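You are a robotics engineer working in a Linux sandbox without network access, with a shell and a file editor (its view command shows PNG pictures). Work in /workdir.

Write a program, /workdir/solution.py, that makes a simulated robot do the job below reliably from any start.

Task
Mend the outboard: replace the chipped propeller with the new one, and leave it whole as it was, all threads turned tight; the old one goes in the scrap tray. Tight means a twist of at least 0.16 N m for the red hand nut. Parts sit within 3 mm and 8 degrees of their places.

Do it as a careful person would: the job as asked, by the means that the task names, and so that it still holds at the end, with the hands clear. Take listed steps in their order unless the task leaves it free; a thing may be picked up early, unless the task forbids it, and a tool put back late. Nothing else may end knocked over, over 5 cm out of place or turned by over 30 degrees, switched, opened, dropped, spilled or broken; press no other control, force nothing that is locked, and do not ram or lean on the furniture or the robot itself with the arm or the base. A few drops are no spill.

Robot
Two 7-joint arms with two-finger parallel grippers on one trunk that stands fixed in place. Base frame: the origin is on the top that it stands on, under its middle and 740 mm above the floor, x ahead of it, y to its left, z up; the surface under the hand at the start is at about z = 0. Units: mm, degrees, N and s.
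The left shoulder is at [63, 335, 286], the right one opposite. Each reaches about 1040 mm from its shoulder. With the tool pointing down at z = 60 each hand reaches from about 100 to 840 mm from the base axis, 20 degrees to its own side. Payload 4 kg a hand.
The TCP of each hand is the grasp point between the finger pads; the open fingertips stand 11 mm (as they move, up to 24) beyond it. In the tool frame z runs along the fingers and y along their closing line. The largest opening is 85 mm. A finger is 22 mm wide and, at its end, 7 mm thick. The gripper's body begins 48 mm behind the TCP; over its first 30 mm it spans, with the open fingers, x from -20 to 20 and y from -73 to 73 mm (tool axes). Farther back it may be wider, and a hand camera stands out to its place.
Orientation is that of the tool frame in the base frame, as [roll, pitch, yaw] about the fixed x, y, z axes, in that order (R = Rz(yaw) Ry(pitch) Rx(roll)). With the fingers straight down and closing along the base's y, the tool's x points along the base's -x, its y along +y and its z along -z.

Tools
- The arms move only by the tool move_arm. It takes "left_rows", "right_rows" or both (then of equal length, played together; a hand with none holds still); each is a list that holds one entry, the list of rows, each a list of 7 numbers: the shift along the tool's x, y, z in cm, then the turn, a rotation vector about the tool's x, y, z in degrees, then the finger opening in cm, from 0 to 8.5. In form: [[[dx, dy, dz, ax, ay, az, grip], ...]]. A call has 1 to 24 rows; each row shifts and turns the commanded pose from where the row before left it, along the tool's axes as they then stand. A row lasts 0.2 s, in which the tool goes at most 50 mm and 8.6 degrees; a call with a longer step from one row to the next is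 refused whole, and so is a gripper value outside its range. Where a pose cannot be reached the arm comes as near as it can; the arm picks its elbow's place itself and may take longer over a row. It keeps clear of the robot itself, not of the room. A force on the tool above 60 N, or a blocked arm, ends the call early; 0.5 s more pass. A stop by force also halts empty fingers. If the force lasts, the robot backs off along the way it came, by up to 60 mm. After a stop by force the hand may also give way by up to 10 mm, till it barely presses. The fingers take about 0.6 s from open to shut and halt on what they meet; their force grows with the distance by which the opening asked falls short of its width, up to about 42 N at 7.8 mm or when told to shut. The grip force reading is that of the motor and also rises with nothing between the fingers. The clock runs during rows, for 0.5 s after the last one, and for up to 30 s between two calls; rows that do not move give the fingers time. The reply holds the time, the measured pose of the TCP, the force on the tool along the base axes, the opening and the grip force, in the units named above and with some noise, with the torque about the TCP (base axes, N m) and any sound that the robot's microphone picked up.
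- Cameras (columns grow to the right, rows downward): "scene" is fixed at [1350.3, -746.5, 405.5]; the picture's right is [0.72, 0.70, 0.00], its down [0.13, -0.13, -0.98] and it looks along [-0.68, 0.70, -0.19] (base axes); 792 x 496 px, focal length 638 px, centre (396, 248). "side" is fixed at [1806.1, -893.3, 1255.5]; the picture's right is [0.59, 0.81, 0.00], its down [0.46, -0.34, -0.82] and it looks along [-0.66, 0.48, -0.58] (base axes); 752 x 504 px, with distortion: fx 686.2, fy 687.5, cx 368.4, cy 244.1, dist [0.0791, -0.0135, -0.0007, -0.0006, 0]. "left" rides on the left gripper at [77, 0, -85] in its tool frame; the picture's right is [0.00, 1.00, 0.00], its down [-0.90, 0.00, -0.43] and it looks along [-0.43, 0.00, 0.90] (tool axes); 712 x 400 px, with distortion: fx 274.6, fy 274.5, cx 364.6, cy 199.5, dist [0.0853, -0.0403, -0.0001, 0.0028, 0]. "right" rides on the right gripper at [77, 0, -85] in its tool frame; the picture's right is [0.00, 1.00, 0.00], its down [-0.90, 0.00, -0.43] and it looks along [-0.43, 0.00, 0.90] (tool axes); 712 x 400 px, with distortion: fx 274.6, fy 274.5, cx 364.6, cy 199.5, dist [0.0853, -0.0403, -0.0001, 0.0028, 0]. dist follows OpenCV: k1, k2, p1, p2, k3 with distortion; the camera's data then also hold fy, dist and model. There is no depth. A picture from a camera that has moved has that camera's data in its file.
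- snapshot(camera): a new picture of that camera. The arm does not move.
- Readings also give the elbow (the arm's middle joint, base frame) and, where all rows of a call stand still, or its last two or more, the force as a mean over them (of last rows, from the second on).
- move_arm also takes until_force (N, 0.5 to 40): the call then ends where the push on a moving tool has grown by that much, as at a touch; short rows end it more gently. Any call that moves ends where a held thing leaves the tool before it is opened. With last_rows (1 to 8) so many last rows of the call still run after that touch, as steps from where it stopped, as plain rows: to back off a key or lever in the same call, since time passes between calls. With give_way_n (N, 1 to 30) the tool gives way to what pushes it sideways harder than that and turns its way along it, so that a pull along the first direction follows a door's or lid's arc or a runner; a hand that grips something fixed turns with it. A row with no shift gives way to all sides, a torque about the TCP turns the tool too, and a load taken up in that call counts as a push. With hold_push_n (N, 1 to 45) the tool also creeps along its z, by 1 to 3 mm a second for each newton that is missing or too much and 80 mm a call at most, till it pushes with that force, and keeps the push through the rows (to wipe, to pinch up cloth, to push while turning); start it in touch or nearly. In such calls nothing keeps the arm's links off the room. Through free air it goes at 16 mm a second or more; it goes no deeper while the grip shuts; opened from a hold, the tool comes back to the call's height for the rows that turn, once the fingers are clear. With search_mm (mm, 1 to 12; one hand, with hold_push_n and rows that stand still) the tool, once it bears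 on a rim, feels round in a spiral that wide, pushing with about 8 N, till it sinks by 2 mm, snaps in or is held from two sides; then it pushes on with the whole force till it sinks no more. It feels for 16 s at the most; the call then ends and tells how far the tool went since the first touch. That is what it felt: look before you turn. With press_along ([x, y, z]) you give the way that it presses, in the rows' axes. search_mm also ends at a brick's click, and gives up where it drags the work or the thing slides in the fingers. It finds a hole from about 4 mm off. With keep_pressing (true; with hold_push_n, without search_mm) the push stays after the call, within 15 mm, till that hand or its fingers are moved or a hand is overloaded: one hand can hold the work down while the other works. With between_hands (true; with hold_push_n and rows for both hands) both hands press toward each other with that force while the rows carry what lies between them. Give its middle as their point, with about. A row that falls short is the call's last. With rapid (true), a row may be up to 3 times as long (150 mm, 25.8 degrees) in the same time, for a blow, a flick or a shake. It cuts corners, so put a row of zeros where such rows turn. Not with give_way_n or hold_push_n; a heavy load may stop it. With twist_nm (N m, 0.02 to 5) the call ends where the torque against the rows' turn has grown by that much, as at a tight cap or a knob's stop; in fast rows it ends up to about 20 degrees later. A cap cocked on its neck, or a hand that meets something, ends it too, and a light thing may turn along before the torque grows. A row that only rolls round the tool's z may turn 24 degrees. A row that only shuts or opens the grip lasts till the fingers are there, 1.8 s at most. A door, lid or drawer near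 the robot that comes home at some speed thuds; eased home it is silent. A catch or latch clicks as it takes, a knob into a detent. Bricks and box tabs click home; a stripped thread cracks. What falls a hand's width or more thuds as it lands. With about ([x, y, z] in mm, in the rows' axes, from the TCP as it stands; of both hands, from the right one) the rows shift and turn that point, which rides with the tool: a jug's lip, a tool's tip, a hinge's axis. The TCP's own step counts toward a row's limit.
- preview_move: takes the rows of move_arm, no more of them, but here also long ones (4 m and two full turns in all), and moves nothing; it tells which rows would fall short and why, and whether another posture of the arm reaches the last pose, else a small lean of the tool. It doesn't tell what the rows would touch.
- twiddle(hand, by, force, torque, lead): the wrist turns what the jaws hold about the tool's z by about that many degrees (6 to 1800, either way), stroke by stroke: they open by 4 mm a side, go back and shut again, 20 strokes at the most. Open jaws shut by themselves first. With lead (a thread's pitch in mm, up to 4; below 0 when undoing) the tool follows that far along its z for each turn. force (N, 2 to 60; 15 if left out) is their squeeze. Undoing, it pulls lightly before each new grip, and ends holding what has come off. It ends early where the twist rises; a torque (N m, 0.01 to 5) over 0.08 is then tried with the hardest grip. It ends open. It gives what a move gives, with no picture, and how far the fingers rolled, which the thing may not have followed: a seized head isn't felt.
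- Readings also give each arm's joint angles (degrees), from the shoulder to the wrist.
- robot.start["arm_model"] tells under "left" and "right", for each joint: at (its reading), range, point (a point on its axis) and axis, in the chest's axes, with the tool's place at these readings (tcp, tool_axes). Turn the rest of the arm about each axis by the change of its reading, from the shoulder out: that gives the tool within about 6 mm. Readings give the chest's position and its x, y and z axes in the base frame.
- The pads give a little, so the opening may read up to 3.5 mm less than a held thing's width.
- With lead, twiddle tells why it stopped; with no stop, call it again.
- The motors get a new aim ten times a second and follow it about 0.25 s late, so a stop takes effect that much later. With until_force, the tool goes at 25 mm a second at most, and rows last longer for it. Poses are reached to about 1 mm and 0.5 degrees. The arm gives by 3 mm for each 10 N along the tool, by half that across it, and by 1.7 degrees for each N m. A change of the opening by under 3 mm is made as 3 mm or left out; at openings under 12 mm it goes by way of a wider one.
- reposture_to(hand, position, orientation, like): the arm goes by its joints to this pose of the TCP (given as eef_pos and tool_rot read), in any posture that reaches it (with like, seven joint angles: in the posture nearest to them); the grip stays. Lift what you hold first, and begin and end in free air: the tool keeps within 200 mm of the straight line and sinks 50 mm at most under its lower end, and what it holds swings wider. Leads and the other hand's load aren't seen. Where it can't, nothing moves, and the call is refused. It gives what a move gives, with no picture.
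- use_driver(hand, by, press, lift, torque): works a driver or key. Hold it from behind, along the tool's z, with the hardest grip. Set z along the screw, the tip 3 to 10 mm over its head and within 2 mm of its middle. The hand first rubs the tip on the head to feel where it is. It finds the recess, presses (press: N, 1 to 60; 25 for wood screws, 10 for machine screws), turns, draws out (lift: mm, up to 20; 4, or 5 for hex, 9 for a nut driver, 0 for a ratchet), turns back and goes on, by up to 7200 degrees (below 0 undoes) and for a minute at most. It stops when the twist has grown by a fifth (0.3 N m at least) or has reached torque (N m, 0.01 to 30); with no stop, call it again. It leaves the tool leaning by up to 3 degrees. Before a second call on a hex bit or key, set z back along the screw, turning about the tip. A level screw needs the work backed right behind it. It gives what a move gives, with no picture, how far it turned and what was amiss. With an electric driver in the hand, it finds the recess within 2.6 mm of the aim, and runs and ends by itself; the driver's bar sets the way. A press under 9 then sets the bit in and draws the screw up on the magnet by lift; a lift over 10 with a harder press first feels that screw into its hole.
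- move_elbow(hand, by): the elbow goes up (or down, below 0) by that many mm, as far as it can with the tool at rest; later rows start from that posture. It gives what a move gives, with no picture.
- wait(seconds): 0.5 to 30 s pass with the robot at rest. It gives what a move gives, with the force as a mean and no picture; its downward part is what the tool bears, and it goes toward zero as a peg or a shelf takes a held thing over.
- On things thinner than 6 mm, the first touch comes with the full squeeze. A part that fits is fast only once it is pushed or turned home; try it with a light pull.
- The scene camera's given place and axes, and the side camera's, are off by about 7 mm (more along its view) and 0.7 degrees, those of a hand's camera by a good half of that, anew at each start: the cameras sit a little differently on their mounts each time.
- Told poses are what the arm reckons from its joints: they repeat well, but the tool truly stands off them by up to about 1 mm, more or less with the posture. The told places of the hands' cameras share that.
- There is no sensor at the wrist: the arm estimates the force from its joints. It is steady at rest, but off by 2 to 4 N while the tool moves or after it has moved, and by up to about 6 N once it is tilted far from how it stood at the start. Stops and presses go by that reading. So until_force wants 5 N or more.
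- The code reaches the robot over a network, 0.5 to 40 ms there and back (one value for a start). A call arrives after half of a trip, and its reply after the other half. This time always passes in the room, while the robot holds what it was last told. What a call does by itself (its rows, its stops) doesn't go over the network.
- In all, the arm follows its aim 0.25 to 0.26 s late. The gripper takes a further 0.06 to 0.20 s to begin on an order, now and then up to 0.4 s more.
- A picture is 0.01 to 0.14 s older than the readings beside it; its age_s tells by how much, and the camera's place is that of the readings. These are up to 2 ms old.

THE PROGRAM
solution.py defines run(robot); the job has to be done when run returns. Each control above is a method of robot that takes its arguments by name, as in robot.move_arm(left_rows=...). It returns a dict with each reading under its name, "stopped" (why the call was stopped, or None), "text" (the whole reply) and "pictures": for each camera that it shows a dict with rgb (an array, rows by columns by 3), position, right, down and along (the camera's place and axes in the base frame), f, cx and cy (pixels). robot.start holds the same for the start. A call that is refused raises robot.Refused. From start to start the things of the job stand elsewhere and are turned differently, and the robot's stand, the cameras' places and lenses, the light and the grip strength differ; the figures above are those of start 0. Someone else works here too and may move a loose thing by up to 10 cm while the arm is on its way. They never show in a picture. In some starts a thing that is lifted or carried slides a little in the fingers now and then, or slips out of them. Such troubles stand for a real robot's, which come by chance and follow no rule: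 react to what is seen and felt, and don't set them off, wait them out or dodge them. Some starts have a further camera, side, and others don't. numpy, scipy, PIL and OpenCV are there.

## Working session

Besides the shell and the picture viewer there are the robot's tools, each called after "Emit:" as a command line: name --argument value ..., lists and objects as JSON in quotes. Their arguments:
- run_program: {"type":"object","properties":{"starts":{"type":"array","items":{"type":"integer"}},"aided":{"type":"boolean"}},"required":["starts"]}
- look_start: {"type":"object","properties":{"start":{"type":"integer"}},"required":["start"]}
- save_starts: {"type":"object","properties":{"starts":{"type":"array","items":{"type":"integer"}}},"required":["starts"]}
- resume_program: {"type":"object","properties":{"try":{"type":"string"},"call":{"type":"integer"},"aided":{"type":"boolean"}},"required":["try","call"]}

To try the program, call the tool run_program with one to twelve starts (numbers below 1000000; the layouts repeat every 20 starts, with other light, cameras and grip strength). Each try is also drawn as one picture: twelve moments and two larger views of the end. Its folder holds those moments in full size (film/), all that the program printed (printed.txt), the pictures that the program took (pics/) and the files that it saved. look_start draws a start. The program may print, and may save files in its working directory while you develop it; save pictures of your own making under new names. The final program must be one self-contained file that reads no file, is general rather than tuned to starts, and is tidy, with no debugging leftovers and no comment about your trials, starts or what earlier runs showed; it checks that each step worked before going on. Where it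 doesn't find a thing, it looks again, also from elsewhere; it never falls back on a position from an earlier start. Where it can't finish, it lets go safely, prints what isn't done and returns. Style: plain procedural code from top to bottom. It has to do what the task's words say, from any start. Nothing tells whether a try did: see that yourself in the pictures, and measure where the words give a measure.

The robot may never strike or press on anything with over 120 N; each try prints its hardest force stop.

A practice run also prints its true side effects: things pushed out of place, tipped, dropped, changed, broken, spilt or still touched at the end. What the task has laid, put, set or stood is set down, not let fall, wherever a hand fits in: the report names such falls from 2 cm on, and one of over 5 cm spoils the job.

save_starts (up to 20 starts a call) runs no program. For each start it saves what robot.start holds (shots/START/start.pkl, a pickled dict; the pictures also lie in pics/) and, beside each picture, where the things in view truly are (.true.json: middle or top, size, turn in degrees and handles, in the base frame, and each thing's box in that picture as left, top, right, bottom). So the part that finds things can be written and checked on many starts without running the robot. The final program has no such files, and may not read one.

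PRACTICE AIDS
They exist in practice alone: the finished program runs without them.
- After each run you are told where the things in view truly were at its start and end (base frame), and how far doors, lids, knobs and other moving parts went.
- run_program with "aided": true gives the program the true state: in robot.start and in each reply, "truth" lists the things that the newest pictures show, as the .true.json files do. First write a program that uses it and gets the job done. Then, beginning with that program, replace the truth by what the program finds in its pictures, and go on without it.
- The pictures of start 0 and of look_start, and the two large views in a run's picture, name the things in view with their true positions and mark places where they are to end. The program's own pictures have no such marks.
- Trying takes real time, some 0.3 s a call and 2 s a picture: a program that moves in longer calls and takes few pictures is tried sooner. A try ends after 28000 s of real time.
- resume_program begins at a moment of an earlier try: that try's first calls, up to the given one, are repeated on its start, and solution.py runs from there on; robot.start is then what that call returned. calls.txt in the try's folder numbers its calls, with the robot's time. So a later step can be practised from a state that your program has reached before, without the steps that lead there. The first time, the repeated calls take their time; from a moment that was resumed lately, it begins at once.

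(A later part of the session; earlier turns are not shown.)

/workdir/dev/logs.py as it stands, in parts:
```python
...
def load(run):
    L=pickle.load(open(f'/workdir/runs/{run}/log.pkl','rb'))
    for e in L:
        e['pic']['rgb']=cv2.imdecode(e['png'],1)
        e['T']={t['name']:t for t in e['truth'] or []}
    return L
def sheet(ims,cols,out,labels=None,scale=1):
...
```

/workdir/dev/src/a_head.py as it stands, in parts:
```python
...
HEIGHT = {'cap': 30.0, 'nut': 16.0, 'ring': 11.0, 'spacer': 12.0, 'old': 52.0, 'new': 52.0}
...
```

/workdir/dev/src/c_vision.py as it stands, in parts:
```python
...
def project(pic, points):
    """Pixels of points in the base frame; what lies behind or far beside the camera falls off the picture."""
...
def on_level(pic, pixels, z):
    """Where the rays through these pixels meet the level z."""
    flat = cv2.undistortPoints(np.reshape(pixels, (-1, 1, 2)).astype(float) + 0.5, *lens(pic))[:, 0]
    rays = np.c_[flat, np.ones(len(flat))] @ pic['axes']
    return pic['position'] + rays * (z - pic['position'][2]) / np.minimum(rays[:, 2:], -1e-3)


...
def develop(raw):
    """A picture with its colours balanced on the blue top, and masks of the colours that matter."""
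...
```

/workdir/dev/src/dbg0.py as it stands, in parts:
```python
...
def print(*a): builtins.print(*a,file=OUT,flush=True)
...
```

```bash
cd /workdir/dev/src; cat c_vision.py d_plan.py dbg0.py
```

```text
# ---------------------------------------------------------------- seeing

def lens(pic):
    matrix = np.array([[pic['f'], 0, pic['cx']], [0, pic.get('fy', pic['f']), pic['cy']], [0, 0, 1.0]])
    return matrix, np.array(pic.get('dist', np.zeros(5)), float)


def project(pic, points):
    """Pixels of points in the base frame; what lies behind or far beside the camera falls off the picture."""
    matrix, (k1, k2, p1, p2, k3) = lens(pic)
    q = (np.asarray(points, float) - pic['position']) @ pic['axes'].T
    depth = np.maximum(q[..., 2], 1e-3)
    x, y = q[..., 0] / depth, q[..., 1] / depth
    r2 = np.minimum(x * x + y * y, 2.6)
    k = 1 + r2 * (k1 + r2 * (k2 + r2 * k3))
    u = x * k + 2 * p1 * x * y + p2 * (r2 + 2 * x * x)
    v = y * k + p1 * (r2 + 2 * y * y) + 2 * p2 * x * y
    uv = np.stack([u * matrix[0, 0] + matrix[0, 2], v * matrix[1, 1] + matrix[1, 2]], -1)
    return np.where(r2[..., None] < 2.6, uv - 0.5, -1e4)


def on_level(pic, pixels, z):
    """Where the rays through these pixels meet the level z."""
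    flat = cv2.undistortPoints(np.reshape(pixels, (-1, 1, 2)).astype(float) + 0.5, *lens(pic))[:, 0]
    rays = np.c_[flat, np.ones(len(flat))] @ pic['axes']
    return pic['position'] + rays * (z - pic['position'][2]) / np.minimum(rays[:, 2:], -1e-3)


def sample(image, uv):
    """Values of an image at pixels of any shape; zero off the picture."""
    out = [ndimage.map_coordinates(layer, [uv[..., 1], uv[..., 0]], order=1, output=np.float32)
           for layer in np.moveaxis(np.atleast_3d(image), 2, 0)]
    return out[0] if image.ndim == 2 else np.stack(out, -1)


def develop(raw):
    """A picture with its colours balanced on the blue top, and masks of the colours that matter."""
    pic = dict(raw, position=np.array(raw['position'], float),
               axes=np.array([raw['right'], raw['down'], raw['along']], float))
    rgb = cv2.GaussianBlur(raw['rgb'].astype(np.float32), (0, 0), 0.7) + 1
    r, g, b = np.moveaxis(rgb, 2, 0)
    bluish = (b > 1.18 * r) & (g > 1.12 * r) & (b > 0.95 * g) & (b > 50)
    if bluish.sum() > 2000:
        rgb *= TOP_COLOUR / np.median(rgb[bluish], axis=0)
    r, g, b = np.moveaxis(rgb, 2, 0)
    warmth = (g - b) / np.maximum(r - b, 1)
    pic['rgb'] = rgb
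    pic['top'] = (b > 1.27 * r) & (g > 1.16 * r) & (b < 1.33 * g) & (b > 45)
    pic['red'] = (r > 1.7 * g) & (r > 55) & (warmth < 0.13)
    pic['orange'] = (r > 1.5 * g) & (r > 2 * b) & (r > 115) & (warmth > 0.16) & (warmth < 0.48)
    pic['yellow'] = (r > 1.4 * b) & (warmth > 0.48) & (warmth < 1.2) & (r > 30)
    pic['grey'] = (b < 1.27 * r) & (r < 1.3 * b) & ~pic['red']
    return pic


def blobs(mask, least):
    """The pixels (column, row) of each connected patch of a mask."""
    labels, _ = ndimage.label(mask)
    found = []
    for index, window in enumerate(ndimage.find_objects(labels), 1):
        rows, columns = np.nonzero(labels[window] == index)
        if len(rows) >= least:
            found.append(np.c_[columns + window[1].start, rows + window[0].start])
    return found


def ground_view(pic, name, z):
    """A mask of the picture laid onto the map's cells at the level z."""
    return sample(pic[name].astype(np.float32), project(pic, np.dstack([GRID, np.full(GRID.shape[:2], z)])))


def cell(xy):
    index = np.rint((np.asarray(xy)[..., :2] - GRID[0, 0]) / CELL).astype(int)
    return tuple(np.moveaxis(np.clip(index, 0, np.array(GRID.shape[:2]) - 1), -1, 0))


def in_frame(origin, yaw):
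    """The map's cells in a frame at `origin`, turned by `yaw`."""
    return (GRID - origin[:2]) @ spin('z', yaw)[:2, :2]


def carve(pic):
    """Lowers the height map wherever the picture shows the bare top behind."""
    clear = cv2.erode(pic['top'].astype(np.uint8), np.ones((3, 3), np.uint8)).astype(np.float32)
    for z in np.arange(0, TALLEST, 15.0):
        open_cells = S['heights'] > z
        points = np.c_[GRID[open_cells], np.full(open_cells.sum(), z)]
        S['heights'][open_cells] = np.where(sample(clear, project(pic, points)) > 0.9, z, S['heights'][open_cells])


def table_outline():
    """The cells of the top: all within the outline of its largest bare patch."""
    bare = ndimage.binary_opening(S['heights'] == 0, iterations=2)
    cells = np.vstack([b for b in blobs(bare, 200)] or [np.zeros((1, 2), int)])
    return cv2.fillConvexPoly(np.zeros(bare.shape, np.uint8), cv2.convexHull(cells.astype(np.int32)), 1) > 0


def find_stack(pics):
    """Where the red nut on the shaft is, as most pictures agree."""
    level = SEAT['nut'] + 8
    seen = []
    for index, pic in enumerate(pics):
        for patch in blobs(cv2.dilate(pic['red'].astype(np.uint8), np.ones((3, 3), np.uint8)), 25):
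            points = on_level(pic, patch, level)
            middle = points.mean(axis=0)
            width = np.ptp(patch, axis=0).max() * np.linalg.norm(middle - pic['position']) / pic['f']
            if 22 < width < 85 and S['heights'][cell(middle)] > 0 and S['table'][cell(middle)]:
                seen.append((index, middle[:2]))
    best = []
    for _, xy in seen:
        group = {index: other for index, other in seen if np.linalg.norm(other - xy) < 28}
        if len(group) > len(best):
            best = list(group.values())
    return np.median(best, axis=0) if len(best) >= 2 else None


def find_stand_yaw(pics):
    """The turn of the stand's wooden board about the shaft."""
    wood = sum(ground_view(pic, 'yellow', BOARD_TOP) - ground_view(pic, 'top', BOARD_TOP) for pic in pics)
    scores = []
    for yaw in range(360):
        x, y = np.moveaxis(in_frame(S['shaft'], yaw), 2, 0)
        inside = np.minimum(STAND[0][0] - abs(x), np.minimum(y - STAND[0][1], STAND[0][2] - y))
        scores.append((np.clip(inside / CELL + 0.5, 0, 1) * wood).sum())
    return float(np.argmax(ndimage.gaussian_filter1d(scores, 1.5, mode='wrap')))


def find_tray(pics, earlier=None):
    """Middle and turn of the orange tray; where the pictures leave it open, as near to `earlier` as they allow."""
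    orange = sum(ground_view(pic, 'orange', 15) for pic in pics) * S['table']
    bare = sum(ground_view(pic, 'top', 15) for pic in pics)
    evidence = ((orange - bare) / np.maximum(orange + bare, 1)).astype(np.float32)
    offsets = np.moveaxis(np.mgrid[-20:21, -20:21], 0, 2) * CELL
    pull = 0 if earlier is None else 0.1 * np.linalg.norm(GRID - earlier[0], axis=2)
    best = (60, None, None)
    for yaw in range(0, 90, 3):
        square = np.clip((TRAY_HALF - abs(offsets @ spin('z', yaw)[:2, :2]).max(axis=2)) / CELL + 0.5, 0, 1)
        score = cv2.filter2D(evidence, -1, square.astype(np.float32), borderType=cv2.BORDER_CONSTANT) - pull
        if score.max() > best[0]:
            best = (score.max(), GRID[score > score.max() - 6].mean(axis=0), yaw)
    return None if best[1] is None else best[1:]


# ---------------------------------------------------------------- keeping clear

def stand_heights():
    x, y = np.moveaxis(in_frame(S['shaft'], S['stand_yaw']), 2, 0)
    return np.max([top * ((abs(x) < half) & (y > start) & (y < end)) for half, start, end, top in STAND], axis=0)


def tray_depth():
    """How far each cell lies inside the tray's rim."""
    return TRAY_HALF - abs(in_frame(*S['tray'])).max(axis=2)


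def distance_to(xy):
    return np.linalg.norm(GRID - np.asarray(xy)[:2], axis=2)


def obstacles(without=None):
    """The height of everything on the top as it now stands, leaving out one part."""
    depth = tray_depth()
    layers = [S['heights'] * S['table'], stand_heights(), TRAY_RIM * (abs(depth) < 8),
              SHAFT_TOP * (distance_to(S['shaft']) < 9)]
    for name, place in S['places'].items():
        if name != without and place is not None:
            away = distance_to(place['at'])
            layers.append((place['at'][2] + HEIGHT[name] / 2) * (away < min(RADIUS[name], 24) + 2))
            layers.append((place['at'][2] + 8) * (away < RADIUS[name]))
    return np.max(layers, axis=0)


def hand_points(gap):
    """Points on the outside of the hand, in the tool's frame."""
    tip, half = fingertip(gap), gap / 2
    finger = [(half + 2, tip), (half + 8, tip), (half + 13, -8), (half + 26, -32), (half + 31, -50)]
    points = [(x, side * y, z) for x in (-11, 11) for side in (-1, 1) for y, z in finger]
    points += [(x, y, -48) for x in (-20, 20) for y in (-20, 20)]
    points += [(*(46 * bearing(a)), z) for a in range(0, 360, 45) for z in (-85, -140, -200)]
    points += [(x, y, z) for x in (55, 78, 100) for y in (-22, 22) for z in (-68, -110)]
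    return np.array(points, float)


def room_map(heights):
    """For each level, how far each cell is from anything that stands higher."""
    return np.array([np.minimum(ndimage.distance_transform_edt(heights <= z) * CELL, 200)
                     for z in np.arange(0, SHAFT_TOP + 80, CELL)])


def clearance(room, point, heading, tilt, gap):
    points = point + hand_points(gap) @ tool_axes(heading, tilt).T
    where = np.c_[np.maximum(points[:, 2] - 3, 0), points[:, :2] - GRID[0, 0]] / CELL
    return ndimage.map_coordinates(room, where.T, order=1, mode='nearest').min()


def travel(goal, heading, tilt=0.0):
    """Up, round the shoulder over everything on the way, and down to the goal."""
    start, (heading0, tilt0) = pose()[0], attitude()
    hub, held = SHOULDER[S['hand']], S['held']
    heights = ndimage.maximum_filter(obstacles(held), size=5)
    reach0, reach1 = (np.linalg.norm((p - hub)[:2]) for p in (start, goal))
    count = max(1, math.ceil(np.linalg.norm((goal - start)[:2]) / 15))
    outline = hand_points(S['grip'][S['hand']] if held is None else WIDTH[held])
    load = [] if held is None else [above(r * bearing(a), -RISE[held])
                                    for r in (0, RADIUS[held] / 2, RADIUS[held]) for a in range(0, 360, 30)]
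    way, needs = [], []
    for s in np.linspace(0, 1, count + 1):
        xy = hub[:2] + (reach0 + s * (reach1 - reach0)) * bearing(azimuth(start) + s * (azimuth(goal) - azimuth(start)))
        stance = heading0 + s * (heading - heading0), tilt0 + s * (tilt - tilt0)
        points = np.vstack([outline @ tool_axes(*stance).T, *load])
        needs.append(np.max(heights[cell(xy + points[:, :2])] - points[:, 2]) + 12)
        way.append((xy, stance))
    stops = []
    for index in [*range(0, count, 5), count]:
        xy, stance = way[index]
        z = max(*needs[max(index - 5, 0):], start[2] + (goal[2] - start[2]) * index / count)
        while z > goal[2] and not arm_plan(above(xy, z), *stance, S['hand']):
            z -= 5
        stops.append((above(xy, z), *stance))
    if np.linalg.norm((goal - start)[:2]) < 10 and abs(heading - heading0) < 5 and abs(tilt - tilt0) < 5:
        stops = []
    stopped = play(route(stops + [(goal, heading, tilt)], 40))
    check_hold()
    if not stopped and 3 < np.linalg.norm(pose()[0] - goal) < 30:
        stopped = move(goal, heading, tilt)
    if stopped or np.linalg.norm(pose()[0] - goal) > 8:
        raise Stuck('the hand did not get through to %s' % np.round(goal))


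def check_hold():
    if S['held'] and reading('finger_gap') < 8:
        raise Lost()
    if S['held'] and 'left the tool' in (S['last']['stopped'] or ''):
        raise Lost()

import pickle,builtins
OUT=open('log.txt','w')
def print(*a): builtins.print(*a,file=OUT,flush=True)
LOG=[]
def show(tag,name=None):
    r=S['last'];h=S['hand']
    e=[l for l in r['text'].split('\n') if not l.startswith(('stopped in row','left_','right_','chest','time','right joints','left joints'))]
    t=name and truth(name)
    print(f"{r['time_s']:6.1f}",tag,h[0],r[h+'_eef_pos'],[round(a,1) for a in attitude()],'F',r[h+'_contact_force'],'Tz',r[h+'_wrist_torque'][2],'gap',r[h+'_finger_gap'],'j',[round(x) for x in r[h+'_joint angles']],(r['stopped'] or '')[29:70],(t['centre'],t['yaw'],t['tilt']) if t else '',e or '')
NAMES={'cap':'black cone cap','nut':'red hand nut','ring':'zinc anode ring','spacer':'brass spacer','old':'chipped propeller','new':'new propeller','tray':'scrap tray'}
TRUTH={}
def note(r):
    for x in r.get('truth') or []: TRUTH[x['name']]=x
def truth(name):
    note(S['last']); return TRUTH.get(NAMES[name])
def snap(tag,cam=None):
    cam=cam or S['hand']
    r=S['robot'].snapshot(camera=cam); note(r); pic=r['pictures'][cam]
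    h=cam if cam in SIDE else S['hand']
    LOG.append(dict(tag=tag,cam=cam,pic={k:v for k,v in pic.items() if k!='rgb'},png=cv2.imencode('.png',pic['rgb'])[1],truth=r.get('truth'),pos=S['last'][h+'_eef_pos'],rot=S['last'][h+'_tool_rot'],gap=S['last'][h+'_finger_gap']))
    return pic
def dump(): pickle.dump(LOG,open('log.pkl','wb'))
def begin(robot):
    S.update(robot=robot,last=robot.start,grip={'left':85,'right':85},hand='right'); note(robot.start)
    for cam,pic in robot.start['pictures'].items():
        h=cam if cam in SIDE else 'right'
        LOG.append(dict(tag='start',cam=cam,pic={k:v for k,v in pic.items() if k!='rgb'},png=cv2.imencode('.png',pic['rgb'])[1],truth=robot.start.get('truth'),pos=S['last'][h+'_eef_pos'],rot=S['last'][h+'_tool_rot'],gap=S['last'][h+'_finger_gap']))
```

```bash
cd /workdir/dev/src; cat x2.py; cat ../logs.py; cat ../t4.py
```

```text
def look(tag):
    return develop(snap(tag))

def rest():
    swing_to(np.array([300,380*SIDE[S['hand']],480.]),90*SIDE[S['hand']])

def true_place(name):
    t=truth(name); at=np.array(t['centre'],float)
    if name in('old','new'): at[:2]=t['handles'][0][:2]
    return dict(at=at,yaw=t['yaw'],tilt=t['tilt'])

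def survey():
    pics=[develop(S['robot'].start['pictures'][h]) for h in SIDE]
    for hand in SIDE:
        S['hand']=hand; rest(); pics.append(look('rest1'))
    for hand in ('right','left'):
        S['hand']=hand; move([480,200*SIDE[hand],440]); pics.append(look('rest2')); move([300,380*SIDE[hand],480])
    S['heights']=np.full(GRID.shape[:2],TALLEST)
    for p in pics: carve(p)
    S['table']=table_outline()
    print('stack',find_stack(pics),truth('nut')['centre'])
    S['shaft']=np.array(truth('nut')['centre'][:2]); sh=S['shaft']
    S['tray']=find_tray(pics); S['hand']='right' if sh[0]>450 else 'left'
    az=azimuth(sh); side=SIDE[S['hand']]
    move(above((pose()[0][:2]+sh)/2,400),az+90*side); S['grip'][S['hand']]=60
    for d in (90,0,-90):
        if d<90: play(roll_rows(attitude()[0]-az-d*side))
        settle(above(sh,280),az+d*side,within=1.5); pics.append(look('cal')); carve(pics[-1])
    S['stand_yaw']=find_stand_yaw(pics)
    S['places']={n:dict(at=above(sh,SEAT[n]+HEIGHT[n]/2),yaw=S['stand_yaw']) for n in('cap','nut','ring','spacer','old')}
    S['places']['new']=true_place('new')
    known=(tray_depth()>-35)|ndimage.binary_dilation(stand_heights()>0,iterations=2)|(distance_to(sh)<100)|(distance_to(S['places']['new']['at'])<105)
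    S['heights'][known]=0
    S['work']=az+wrap(S['stand_yaw']+15-az,30)

def parking_spot(name):
    heights=obstacles(name); room=room_map(heights)
    inland=ndimage.distance_transform_edt(S['table'])*CELL
    score=np.minimum(room[0],70)*2+np.minimum(room[7],140)+np.minimum(inland,220)-0.6*distance_to(S['shaft'])
    score[(room[0]<55)|(inland<60)|(tray_depth()>0)|(GRID[...,0]<150)]=-1e9
    for index in np.argsort(-score,axis=None)[:3000:]:
        xy=GRID.reshape(-1,2)[index]; p=above(xy,RISE[name]); az=azimuth(xy)
        for d in (0,30,-30,60,-60):
            if all(arm_plan(p+z*UP,az+d,0,S['hand']) for z in(0,240)) and np.linalg.norm(xy-SHOULDER[S['hand']][:2])>280 and clearance(room,p,az+d,0,WIDTH[name]+24)>30: return xy,az+d
    raise Stuck('no room')

def grab(name,p,heading,tilt=0):
    S['grip'][S['hand']]=WIDTH[name]+24
    travel(p+HOVER*UP,heading,tilt); look('hover '+name); show('hover',name)
    if S['places'][name]['at'][2]<100:
        t=true_place(name)
        if np.linalg.norm(t['at'][:2]-p[:2])>1.6 and tilt==0: print('MOVED',t); S['places'][name]=t; return False
    st=move(p,heading,tilt,step=10,until_force=8); settle(p,heading,tilt); look('open '+name); 
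    if S['places'][name]['at'][2]<100:
        t=true_place(name)
        if np.linalg.norm(t['at'][:2]-p[:2])>1.6 and tilt==0: print('MOVED LATE',t); S['places'][name]=t; move(p+HOVER*UP); return False
    jaws(0); show('shut',name); S['held']=name; look('shut '+name); check_hold()
    return True

def lower(z,force=5):
    p=pose()[0]
    st=move(above(p,z),step=4,until_force=force); check_hold(); return st

def release(name,yaw):
    jaws(WIDTH[name]+24); S['held']=None
    show('released',name)
    move(pose()[0]+HOVER*UP); look('left '+name); S['places'][name]=true_place(name); show('left',name)

def off_shaft(name,tilt=0):
    p=above(S['shaft'],SEAT[name]+RISE[name])
    if name=='old': p=above(S['shaft'],SEAT[name]+42)-fingertip(44)*tool_axes(S['work'],tilt)[:,2]
    if name=='nut': unscrew()
    else: grab(name,p,S['work'],tilt)
    S['offset']=pose()[0]-above(S['shaft'],SEAT[name])
    if name=='cap':
        for k in range(5):
            play([row((0,0,-5))]*(5 if k==0 else 2)+[row()]); show('pull',name)
            if pose()[0][2]>p[2]+12: break
    if name!='cap': move(above(pose()[0],p[2]-SEAT[name]+SHAFT_TOP+14),step=15)
    show('lifted',name); check_hold(); look('lifted '+name)

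def unscrew():
    start=S['work']-90; z=SEAT['nut']+RISE['nut']; h=S['hand']
    if not S.get('free'):
      grab('nut',above(S['shaft'],z),start); S['held']=None
      for stroke in range(20):
        S['grip'][h]=0
        rows=[row()]+[row((0,0,-PITCH/16),(0,0,-22.5))]*8
        play(rows); z+=PITCH/2
        if stroke>=10:
            st=move(pose()[0]+8*UP,step=2,until_force=8); show('pull','nut')
            if not st: break
        jaws(WIDTH['nut']+14); play(roll_rows(180)); settle(above(S['shaft'],min(z,227.3)),start,within=1); show('stroke %d'%stroke,'nut')
      S['free']=True
    else: grab('nut',above(S['shaft'],z+9),S['work'])
    S['held']='nut'

def park(name):
    xy,heading=parking_spot(name); print('park',name,xy,heading)
    travel(above(xy,150),heading); look('spot '+name); show('spot',name)
    move(above(xy,RISE[name]+14)); check_hold(); lower(RISE[name]-4); show('down',name)
    release(name,0); S['places'][name]['heading']=heading

def take(name):
    for _ in range(5):
        pl=S['places'][name]; az=azimuth(pl['at'])
        if pl.get('tilt',0)>10 and abs(pl['tilt']-180)>10 or pl['at'][2]>HEIGHT[name]/2+14: raise Stuck('odd pose %s %s'%(name,pl))
        heading=pl.get('heading',az+wrap(pl['yaw']+15-az,30))
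        if grab(name,above(pl['at'],pl['at'][2]-HEIGHT[name]/2+RISE[name]),heading): return heading-pl['yaw']
    raise Stuck('take')

def onto_shaft(name,heading):
    top=above(S['shaft'],SHAFT_TOP+RISE[name]+10)
    travel(top,heading); settle(top,heading); check_hold(); look('over '+name); show('over',name)
    t=true_place(name); d=S['shaft']-t['at'][:2]
    if np.linalg.norm(d)>1.5: print('SLID',d); top[:2]+=d; settle(top,heading)
    seat=SEAT[name]+RISE[name]+(9 if name=='nut' else 0)
    lower(seat-4,6); show('touch',name)
    if pose()[0][2]>seat+6:
        play([row()]*3,hold_push_n=7,search_mm=4); show('search',name); check_hold()
        lower(seat-4,6); show('touch',name)
    look('seated '+name)

def screw():
    h=S['hand']; start=S['work']+90; z=pose()[0][2]
    jaws(WIDTH['nut']+14); S['held']=None; z=SEAT['nut']+RISE['nut']+9
    for stroke in range(20):
        play(roll_rows(attitude()[0]-start)); settle(above(S['shaft'],max(z,SEAT['nut']+RISE['nut'])),start,within=1); base=reading('wrist_torque')[2]
        jaws(0)
        n=8 if stroke<10 else 24
        st=play([row((0,0,PITCH/2/n),(0,0,180/n))]*n,twist_nm=0.35); z-=PITCH/2; show('screw %d base %.2f'%(stroke,base),'nut')
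        if st:
            for k in range(12):
                if reading('wrist_torque')[2]-base>0.48: break
                play([row(turn=(0,0,2))]); show('  creep','nut')
            else: st=None
        jaws(WIDTH['nut']+14)
        if st: break
    release('nut',0)

def press_cap():
    for k in range(16):
        play([row((0,0,1.5))]*2); show('press','cap')
        if reading('contact_force')[2]>46: break
        if 'snap' in S['last']['text']: break
    play([row((0,0,-3))]*(k+1)); show('eased','cap')
    release('cap',0)

def to_tray():
    mid=S['tray'][0]; az=azimuth(mid)
    tilt=next(t for t in range(0,60,5) if arm_plan(above(mid,115),az,t,S['hand']))
    print('tilt',tilt)
    off_shaft('old',tilt); off=S['offset']
    off=spin('z',az-S['work'])@off
    travel(above(mid,TRAY_RIM+20)+off,az,tilt); look('over tray'); show('over tray','old')
    lower(off[2]-3); show('down','old'); release('old',0)

def recover(name):
    show('LOST',name); S['held']=None; look('lost '+name)
    S['last']=S['robot'].wait(seconds=2); snap('lostscene','scene'); S['places'][name]=true_place(name); print('LOSTAT',name,S['places'][name])
    S['grip'][S['hand']]=85
    at=S['places'][name]['at']; az=azimuth(at)
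    if np.linalg.norm(at[:2]-S['shaft'])<4 and at[2]>100: return True
    if at[2]<0: raise Stuck('on the floor')
    for z,d in((300,0),(200,60),(130,-60)):
        try: travel(above(at,max(z,at[2]+120)),az+d); look('find '+name)
        except Stuck as e: print(e)
    S['places'][name]=true_place(name)
    return False

def job():
    survey()
    for name in('cap','nut','ring','spacer'):
        while True:
            try: off_shaft(name); park(name); break
            except Lost:
                if not recover(name): break
    while True:
        try: to_tray(); break
        except Lost:
            if not recover('old'): break
    for name in('new','spacer','ring','nut','cap'):
        for attempt in range(4):
            try:
                rel=take(name); az=azimuth(S['shaft'])
                heading=az+wrap(rel+S['stand_yaw']-az,120) if name=='new' else S['work']
                move(pose()[0]+30*UP); check_hold(); look('raised '+name)
                onto_shaft(name,heading)
                screw() if name=='nut' else press_cap() if name=='cap' else release(name,0)
                break
            except Lost:
                if recover(name): break
    travel(above(S['shaft'],295),S['work']); look('end'); move([300,380*SIDE[S['hand']],480])

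def run(robot):
    begin(robot); S['held']=None
    try: job()
    except Stuck as e: print('STUCK',e); builtins.print('STUCK',e)
    finally: dump()
import pickle,glob,cv2,numpy as np
def load(run):
    L=pickle.load(open(f'/workdir/runs/{run}/log.pkl','rb'))
    for e in L:
        e['pic']['rgb']=cv2.imdecode(e['png'],1)
        e['T']={t['name']:t for t in e['truth'] or []}
    return L
def sheet(ims,cols,out,labels=None,scale=1):
    ims=[cv2.resize(np.ascontiguousarray(i),None,fx=scale,fy=scale,interpolation=cv2.INTER_AREA if scale<1 else cv2.INTER_CUBIC) for i in ims]
    h=max(i.shape[0] for i in ims);w=max(i.shape[1] for i in ims)
    W=np.zeros((h*((len(ims)+cols-1)//cols),w*cols,3),np.uint8)
    for k,i in enumerate(ims):
        if i.ndim==2: i=np.dstack([i]*3)
        i=i.astype(np.uint8).copy()
        if labels: cv2.putText(i,str(labels[k]),(3,12),cv2.FONT_HERSHEY_SIMPLEX,0.42,(255,255,0),1,cv2.LINE_AA)
        W[(k//cols)*h:(k//cols)*h+i.shape[0],(k%cols)*w:(k%cols)*w+i.shape[1]]=i
    cv2.imwrite(out,W[:,:,::-1])
import sys,glob,time; sys.path.insert(0,'dev')
from logs import *
exec(''.join(open(f'dev/src/{n}.py').read() for n in('a_head','b_motion','c_vision')))
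runs=sorted(glob.glob('runs/01[45]_*'),key=lambda r:int(r.split('start')[1]))
D=[]
for r in runs:
    L=load(r[5:]); T={}
    for e in L: T.update(e['T'])
    t=T['new propeller']; c=np.array([*t['handles'][0][:2],0.]); 
    for e in L:
        if e['cam'] not in SIDE: continue
        p=develop(e['pic']); uv=project(p,c+26*UP); dist=np.linalg.norm(c-p['position'])
        if dist>520 or not(0<uv[0]<712 and 0<uv[1]<400): continue
        lab,_=ndimage.label(~p['top']); m=lab==lab[int(uv[1]),int(uv[0])]
        ys,xs=np.nonzero(m); 
        if m.sum()>9000 or m.sum()<500 or xs.min()<3 or ys.min()<3 or xs.max()>708 or ys.max()>396: continue
        m&=p['grey']|(p['rgb'][...,0]>140); 
        x0,y0=max(xs.min()-12,0),max(ys.min()-12,0); x1,y1=xs.max()+12,ys.max()+12
        D.append((p,c,t['yaw'],m[y0:y1,x0:x1].astype(np.float32),np.array([x0,y0])))
print(len(D))
A=np.linspace(0,2*np.pi,28,endpoint=False)
def shapes(q,c,yaw):
    rc,a,b,pitch,zc,delta,rake,r0,r1,egg,skew=q
    out=[np.r_[np.c_[r0*np.cos(A),r0*np.sin(A),0*A],np.c_[r1*np.cos(A),r1*np.sin(A),0*A+52]]+c]
    x=a*np.cos(A); y=b*np.sin(A)*(1+egg*np.cos(A))+skew*x
    bl=np.c_[rc+x,y*np.cos(np.radians(pitch)),zc+y*np.sin(np.radians(pitch))+rake*x]
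    for k in range(3): out.append(bl@spin('z',yaw+delta+120*k).T+c)
    return out
def render(d,q,sh=(0,0)):
    p,c,yaw,m,o=d; im=np.zeros((m.shape[0]*4,m.shape[1]*4),np.uint8)
    for s in shapes(q,c,yaw):
        cv2.fillConvexPoly(im,cv2.convexHull(np.rint(((project(p,s)-o+sh+.5)*4-.5)*16).astype(np.int32)),255,shift=4)
    return cv2.resize(im,m.shape[::-1],interpolation=cv2.INTER_AREA)/255.
def aligned(d,q):
    r=render(d,q); sh=(np.array(ndimage.center_of_mass(d[3]))-ndimage.center_of_mass(r))[::-1]
    return render(d,q,sh)
def res(q): return np.concatenate([cv2.GaussianBlur(aligned(d,q)-d[3],(0,0),1.0).ravel() for d in D])
best=None
for pitch in(-25,25):
    q0=np.array([52,33,25,pitch,24,-90,0.01,23,21,0.01,0.01])
    st=np.array([1,1,1,2,1,1,.04,.7,.7,.05,.04])
    f=optimize.least_squares(lambda x:res(q0+(x-10)*st),np.full(11,10.),diff_step=0.05,max_nfev=12); q=q0+(f.x-10)*st
    print(f.cost,q.round(2))
    if best is None or f.cost<best[0]: best=(f.cost,q)
q=best[1]; ims=[]
for d in D[:24]:
    p,c,yaw,m,o=d; im=np.clip(p['rgb'][o[1]:o[1]+m.shape[0],o[0]:o[0]+m.shape[1]],0,255).astype(np.uint8); k=240/max(m.shape)
    im=cv2.resize(im,None,fx=k,fy=k,interpolation=cv2.INTER_CUBIC); r=cv2.resize(aligned(d,q),im.shape[1::-1])>0.5
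    im[r^ndimage.binary_erosion(r)]=(255,0,0); ims.append(im)
sheet(ims,8,'dev/m.png')
```

```bash
cd /workdir; cat > dev/v1.py <<'E'
import sys; sys.path.insert(0,'dev')
from logs import *
L=load(sys.argv[1]); tags=sys.argv[2].split(',')
E=[e for e in L if any(e['tag'].startswith(t) or e['tag'].endswith(t) for t in tags)]
print([e['tag'] for e in E])
sheet([e['pic']['rgb'] for e in E],int(sys.argv[3]),'dev/m.png',[e['tag'] for e in E],float(sys.argv[4]))
E
python dev/v1.py 017_start2 cal,ring 3 0.8; nproc; ls runs | tail -20
```

```text
['cal', 'cal', 'cal', 'hover ring', 'open ring', 'shut ring', 'lifted ring', 'spot ring', 'left ring', 'hover ring', 'open ring', 'shut ring', 'raised ring', 'over ring', 'seated ring', 'left ring']
2
014_start5
014_start6
014_start7
014_start8
014_start9
015_start10
015_start11
015_start12
015_start13
015_start15
015_start19
016_start2
016_start4
017_start10
017_start11
017_start12
017_start15
017_start2
017_start4
018_start2
```

View /workdir/dev/m.png

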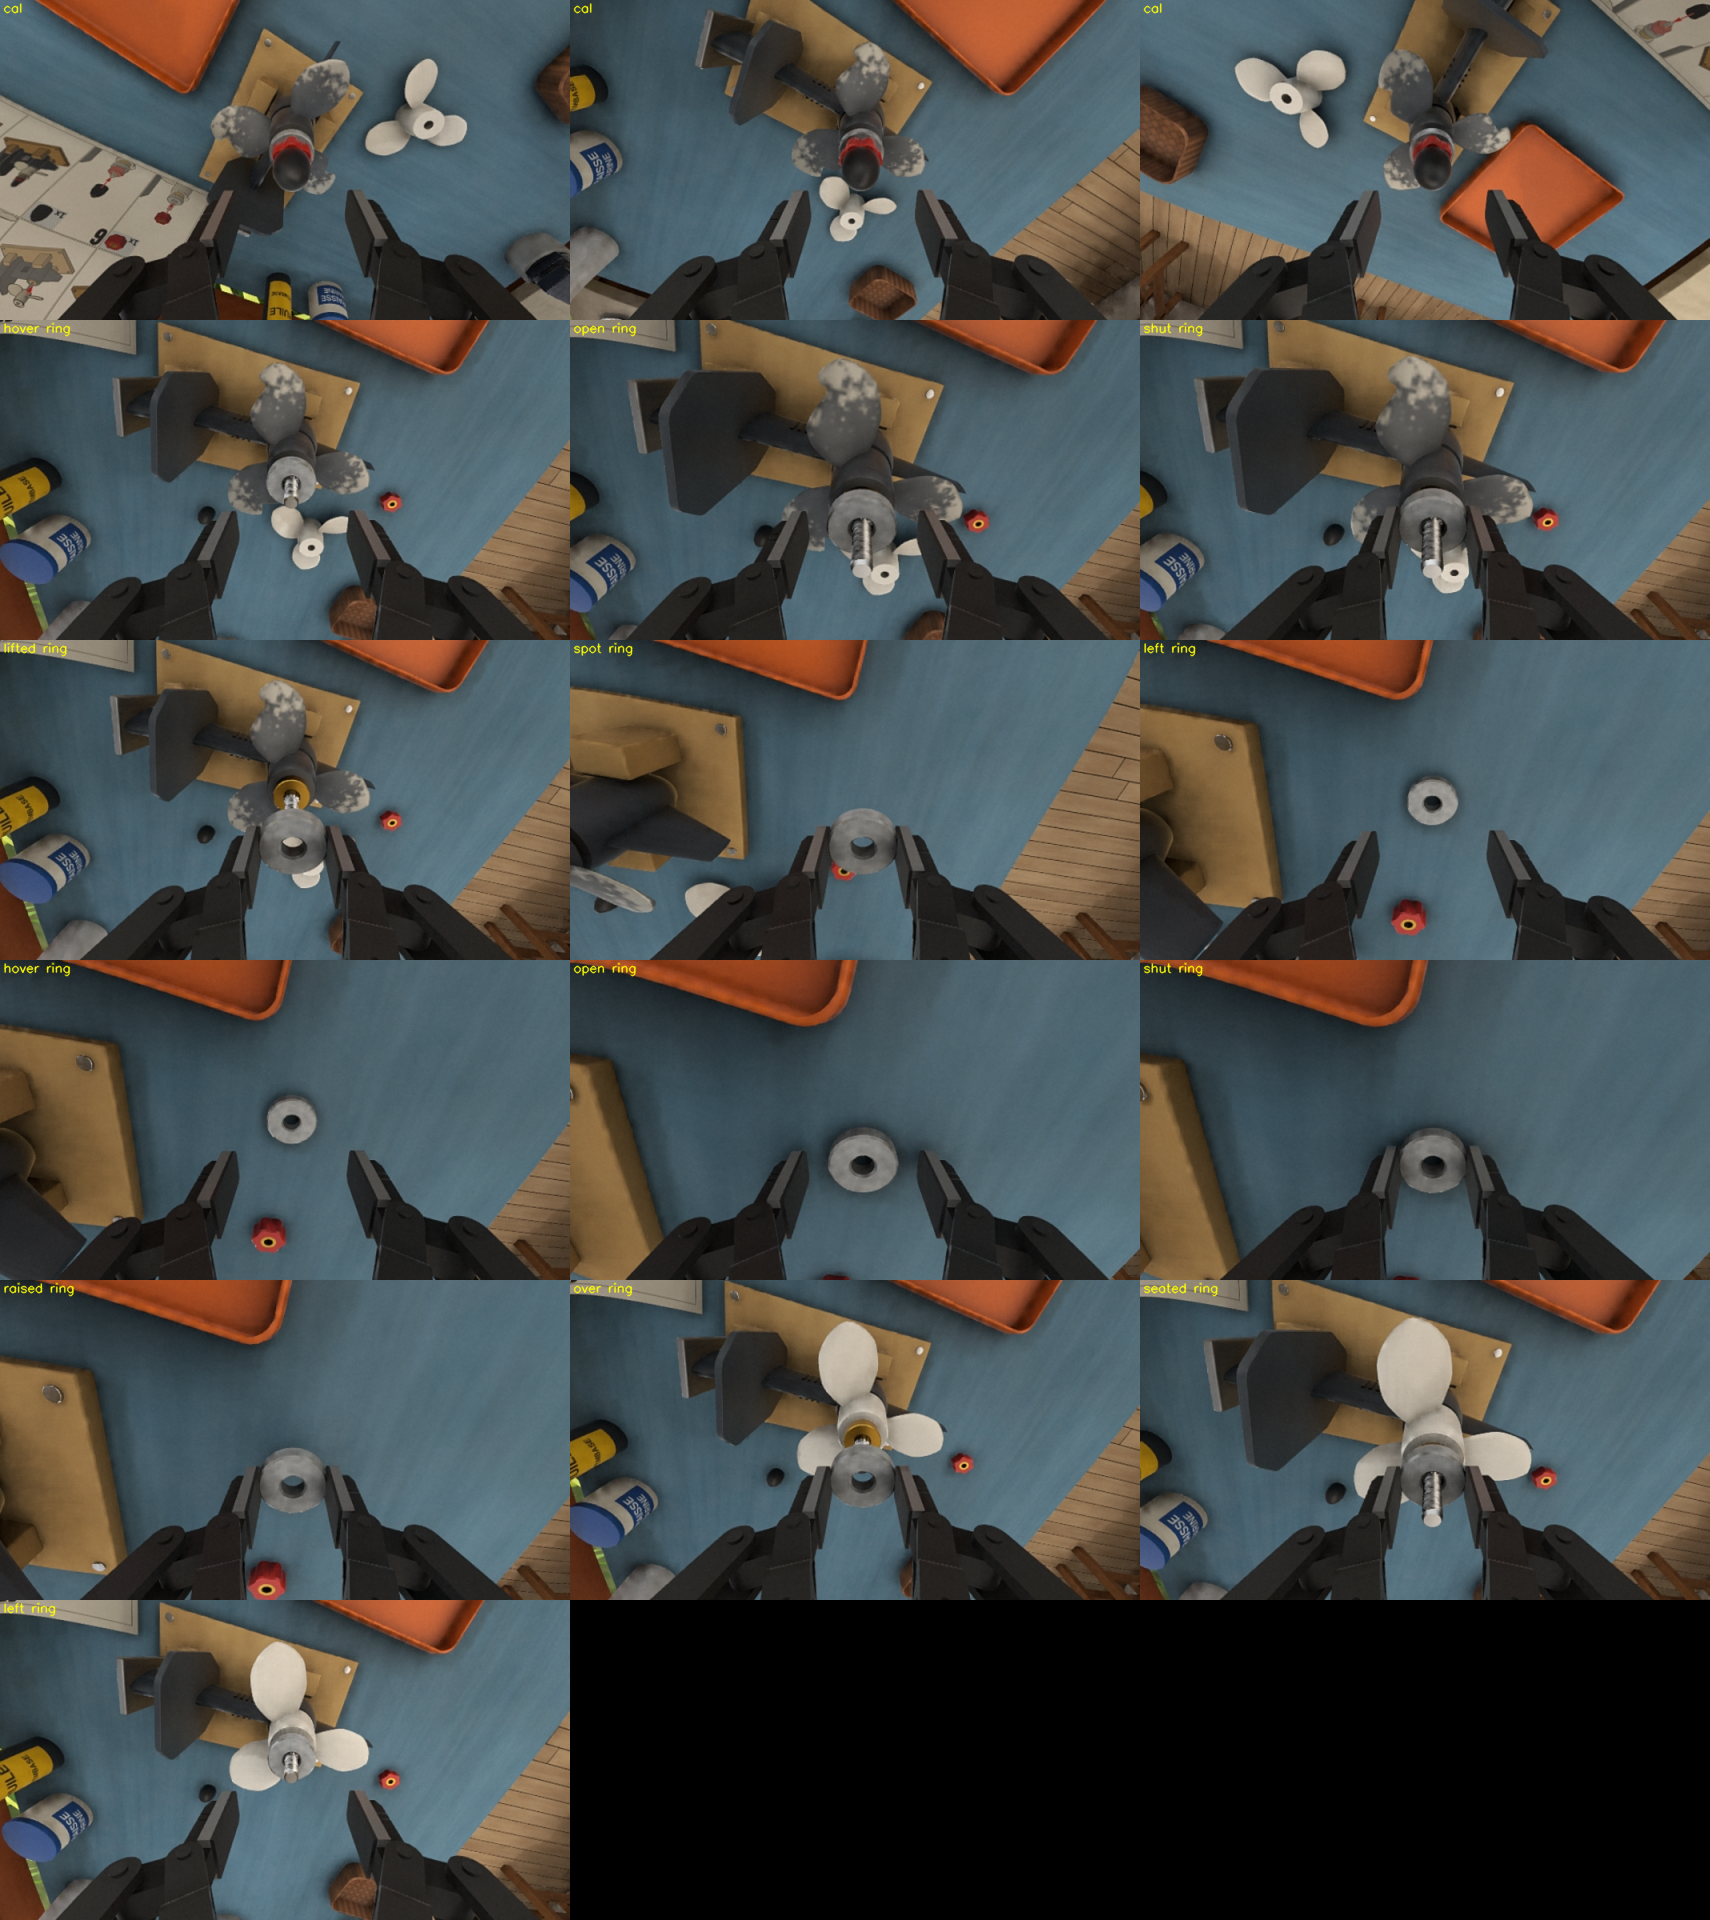

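```bash
cd /workdir; cat > dev/v2.py <<'E'
import sys; sys.path.insert(0,'dev')
from logs import *
L=load(sys.argv[1]); tags=sys.argv[2].split(',')
E=[e for e in L if any(e['tag'].startswith(t) or e['tag'].endswith(t) for t in tags) and not e['tag'].startswith(('spot','open'))]
sheet([e['pic']['rgb'][150:330,290:440] for e in E],int(sys.argv[3]),'dev/m.png',[e['tag'] for e in E],float(sys.argv[4]))
E
python dev/v2.py 017_start12 cal,cap,nut,spacer,new 10 1.3
```

```text
(no output)
```

View /workdir/dev/m.png

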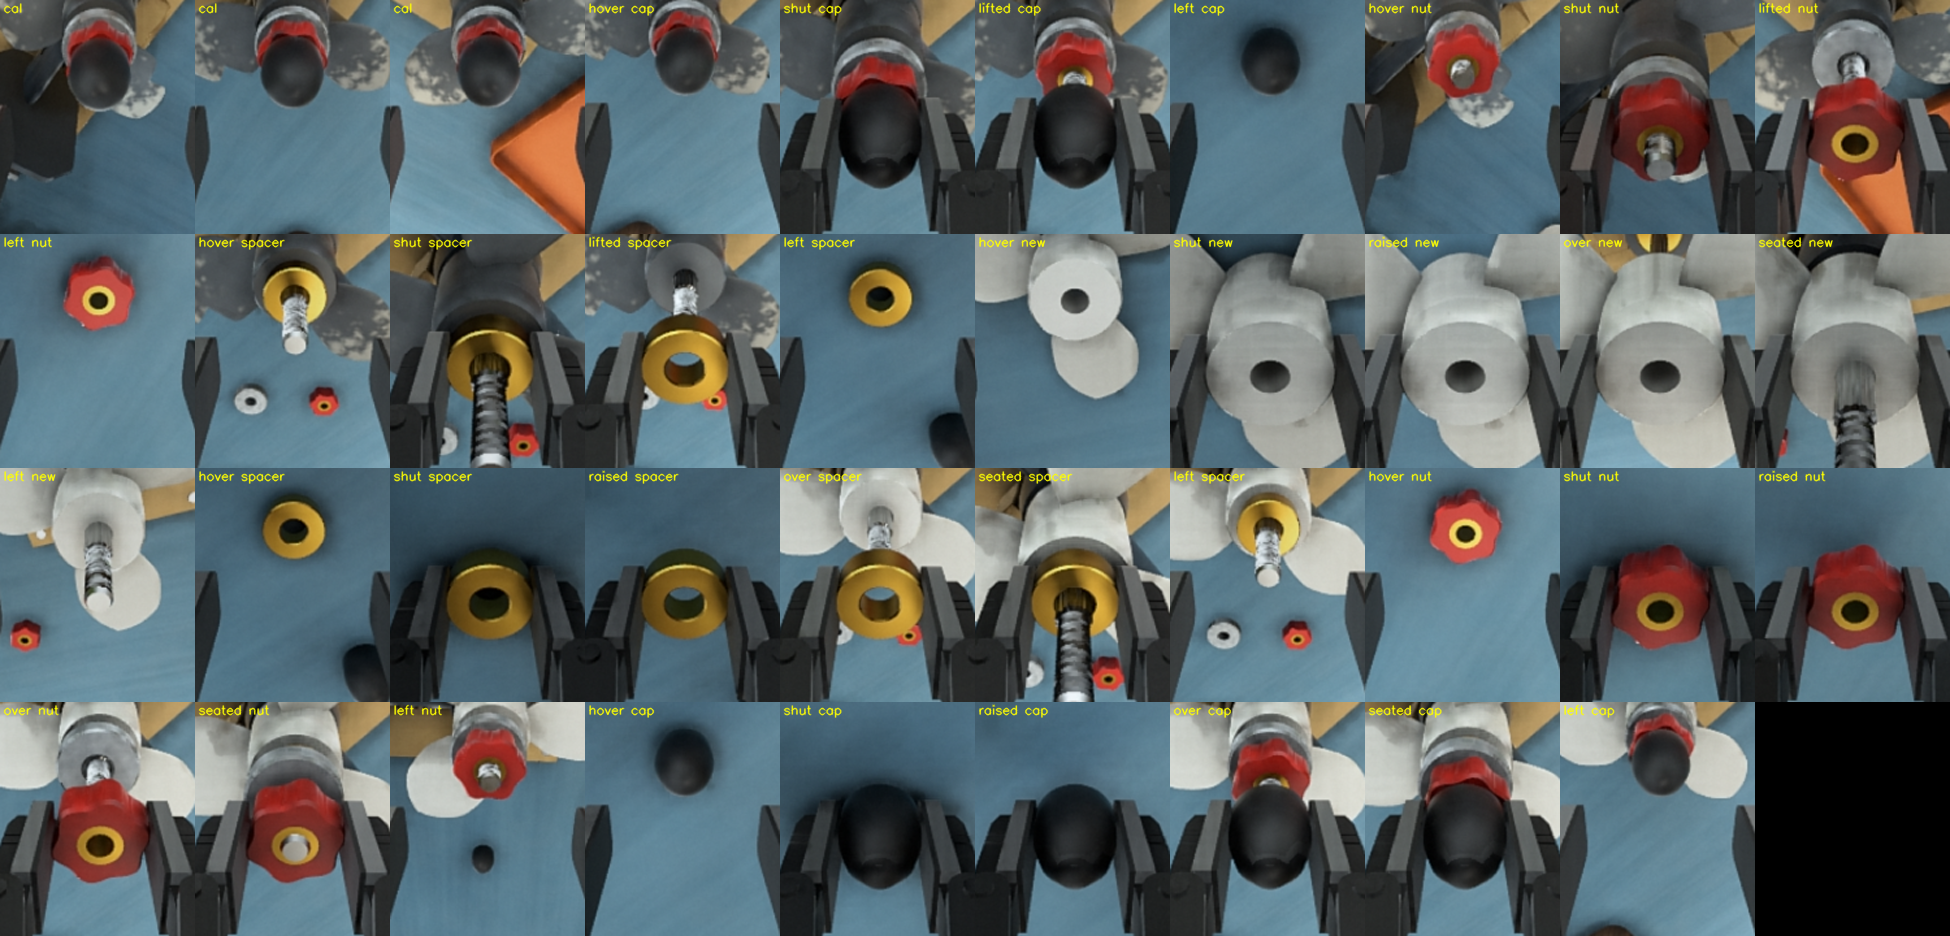

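```bash
cd /workdir; cat > dev/src/c2_fit.py <<'E'


def circle(radius, z, count=36):
    turns = np.linspace(0, 2 * np.pi, count, endpoint=False)
    return np.c_[radius * np.cos(turns), radius * np.sin(turns), np.full(count, z)]


def outline(pic, points):
    """The convex outline of some points in the picture, as evenly spaced pixels."""
    corners = cv2.convexHull(project(pic, points).astype(np.float32))[:, 0]
    corners = np.vstack([corners, corners[:1]])
    run = np.r_[0, np.cumsum(np.linalg.norm(np.diff(corners, axis=0), axis=1))]
    return np.stack([np.interp(np.linspace(0, run[-1], 60, endpoint=False), run, c) for c in corners.T], 1)


def shape(pic, name, centre, axes):
    """The closed curves along which a part shows edges: its outline first, then the circles on its upper face."""
    base = centre - axes[:, 2] * HEIGHT[name] / 2
    body = np.vstack([circle(r, z) for r, z in PROFILE[name]])
    faces = [circle(r, HEIGHT[name] * ((pic['position'] - centre) @ axes[:, 2] > 0)) for r in MARKS[name]]
    return [outline(pic, base + body @ axes.T)] + [project(pic, base + face @ axes.T) for face in faces]


def best_shift(pic, curves, reach):
    """The shift in pixels that lays the curves best on the picture's edges, and how strong these are."""
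    size = (2 * reach + 1, 2 * reach + 1)

    def contrast(uv, step):
        ahead, behind = (cv2.getRectSubPix(pic['tone'], size, tuple(map(float, uv + s * step))) for s in (1, -1))
        return (np.square(ahead - behind).sum(axis=2) + 1e-4) ** 0.25

    total, count = 0, 0
    for curve in curves:
        tangents = np.roll(curve, -1, 0) - np.roll(curve, 1, 0)
        for uv, along in zip(curve, tangents / (np.linalg.norm(tangents, axis=1)[:, None] + 1e-9)):
            total += contrast(uv, np.array([along[1], -along[0]])) - contrast(uv, along)
            count += 1
    v, u = np.add(np.unravel_index(total[1:-1, 1:-1].argmax(), (2 * reach - 1,) * 2), 1)
    fine = [np.clip((c - a) / (2 * (2 * b - a - c) + 1e-6), -1, 1)
            for a, b, c in (total[v, u - 1:u + 2], total[v - 1:v + 2, u])]
    return np.array([u, v]) + fine - reach, total[v, u] / count


def fit(pic, name, centre, within, axes=np.eye(3)):
    """Moves a part's middle on its level to where its edges match the picture; also gives their strength."""
    reach = int(within * pic['f'] / np.linalg.norm(centre - pic['position'])) + 2
    for reach in (reach, 3):
        shift, strength = best_shift(pic, shape(pic, name, centre, axes), reach)
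        centre = on_level(pic, project(pic, centre) + shift, centre[2])[0]
    return centre, strength
E
cat > dev/t5.py <<'E'
import sys,glob,time; sys.path.insert(0,'dev')
from logs import *
exec(''.join(open(f'dev/src/{n}.py').read() for n in('a_head','b_motion','c_vision','c2_fit')))
NAMES={'cap':'black cone cap','nut':'red hand nut','ring':'zinc anode ring','spacer':'brass spacer','old':'chipped propeller','new':'new propeller'}
PROFILE={'cap':[(14,0),(14,12),(11,20),(6.5,26),(2,30)],'nut':[(16,0),(16,16)],'ring':[(19.5,0),(19.5,11)],'spacer':[(15,0),(15,12)]}
MARKS={'cap':[],'nut':[7.5,4.3],'ring':[19.5,7],'spacer':[15,6.7]}
D={n:[] for n in PROFILE}
for r in sorted(glob.glob('runs/017_*')):
    for e in load(r[5:]):
        w=e['tag'].split()
        if len(w)==2 and w[1] in PROFILE and w[0] in('hover','open','left','raised') and NAMES[w[1]] in e['T']:
            t=e['T'][NAMES[w[1]]]; c=np.array(t['centre'],float)
            if c[2]>100 and w[1]!='cap': continue
            p=develop(e['pic']); p['tone']=np.log(p['rgb']+20)
            if np.linalg.norm(c[:2]-e['pos'][:2])>10: continue
            c2,s=fit(p,w[1],c,10); D[w[1]].append((p,c2,e['tag']))
for n in D:
    def setq(q):
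        if n=='cap': PROFILE[n]=[(q[0],0),(q[0],q[1]),(q[2],20),(q[3],26),(q[4],30)]
        elif n=='nut': PROFILE[n]=[(q[0],0),(q[0],16)]; MARKS[n]=list(q[1:])
        else: PROFILE[n]=[(q[0],0),(q[0],HEIGHT[n])]; MARKS[n]=list(q[1:])
    q=np.array({'cap':[14,12,11,6.5,2],'nut':[16,7.5,4.3],'ring':[19.5,19.3,7],'spacer':[15,14.8,6.7]}[n],float)
    def sc(q):
        setq(q); return np.mean([best_shift(p,shape(p,n,c,np.eye(3)),3)[1] for p,c,_ in D[n][::2]])
    best=sc(q)
    for st in(1,.5,.25,.12):
        for it in range(4):
            imp=False
            for i in range(len(q)):
                for s in(st,-st):
                    q2=q.copy(); q2[i]+=s; v=sc(q2)
                    if v>best: best,q,imp=v,q2,True
            if not imp: break
    setq(q); print(n,len(D[n]),q,best)
ims=[]
for n in D:
    for p,c,tag in D[n][:20:2]:
        c,s=fit(p,n,c,3); uv=project(p,c).astype(int)-55; im=np.clip(p['rgb'][uv[1]:uv[1]+110,uv[0]:uv[0]+110],0,255).astype(np.uint8); im=cv2.resize(im,None,fx=1.8,fy=1.8,interpolation=cv2.INTER_CUBIC)
        for cu in shape(p,n,c,np.eye(3)):
            for x in cu[::2]: cv2.circle(im,tuple(np.rint((x-uv+.5)*1.8-.5).astype(int)),0,(0,255,0))
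        cv2.putText(im,'%.2f'%s,(3,14),0,.45,(255,255,0)); ims.append(im)
sheet(ims,10,'dev/m.png')
E
time python dev/t5.py
```

```text
cap 37 [13.63 12.48 11.62  7.61  2.  ] 0.4890177
nut 21 [15.88  7.63  4.3 ] 0.5523088
ring 22 [18.88 19.18  6.37] 0.4243639
spacer 21 [14.62 14.8   6.45] 0.63376176
real	0m16.651s
user	0m13.994s
sys	0m0.965s
```

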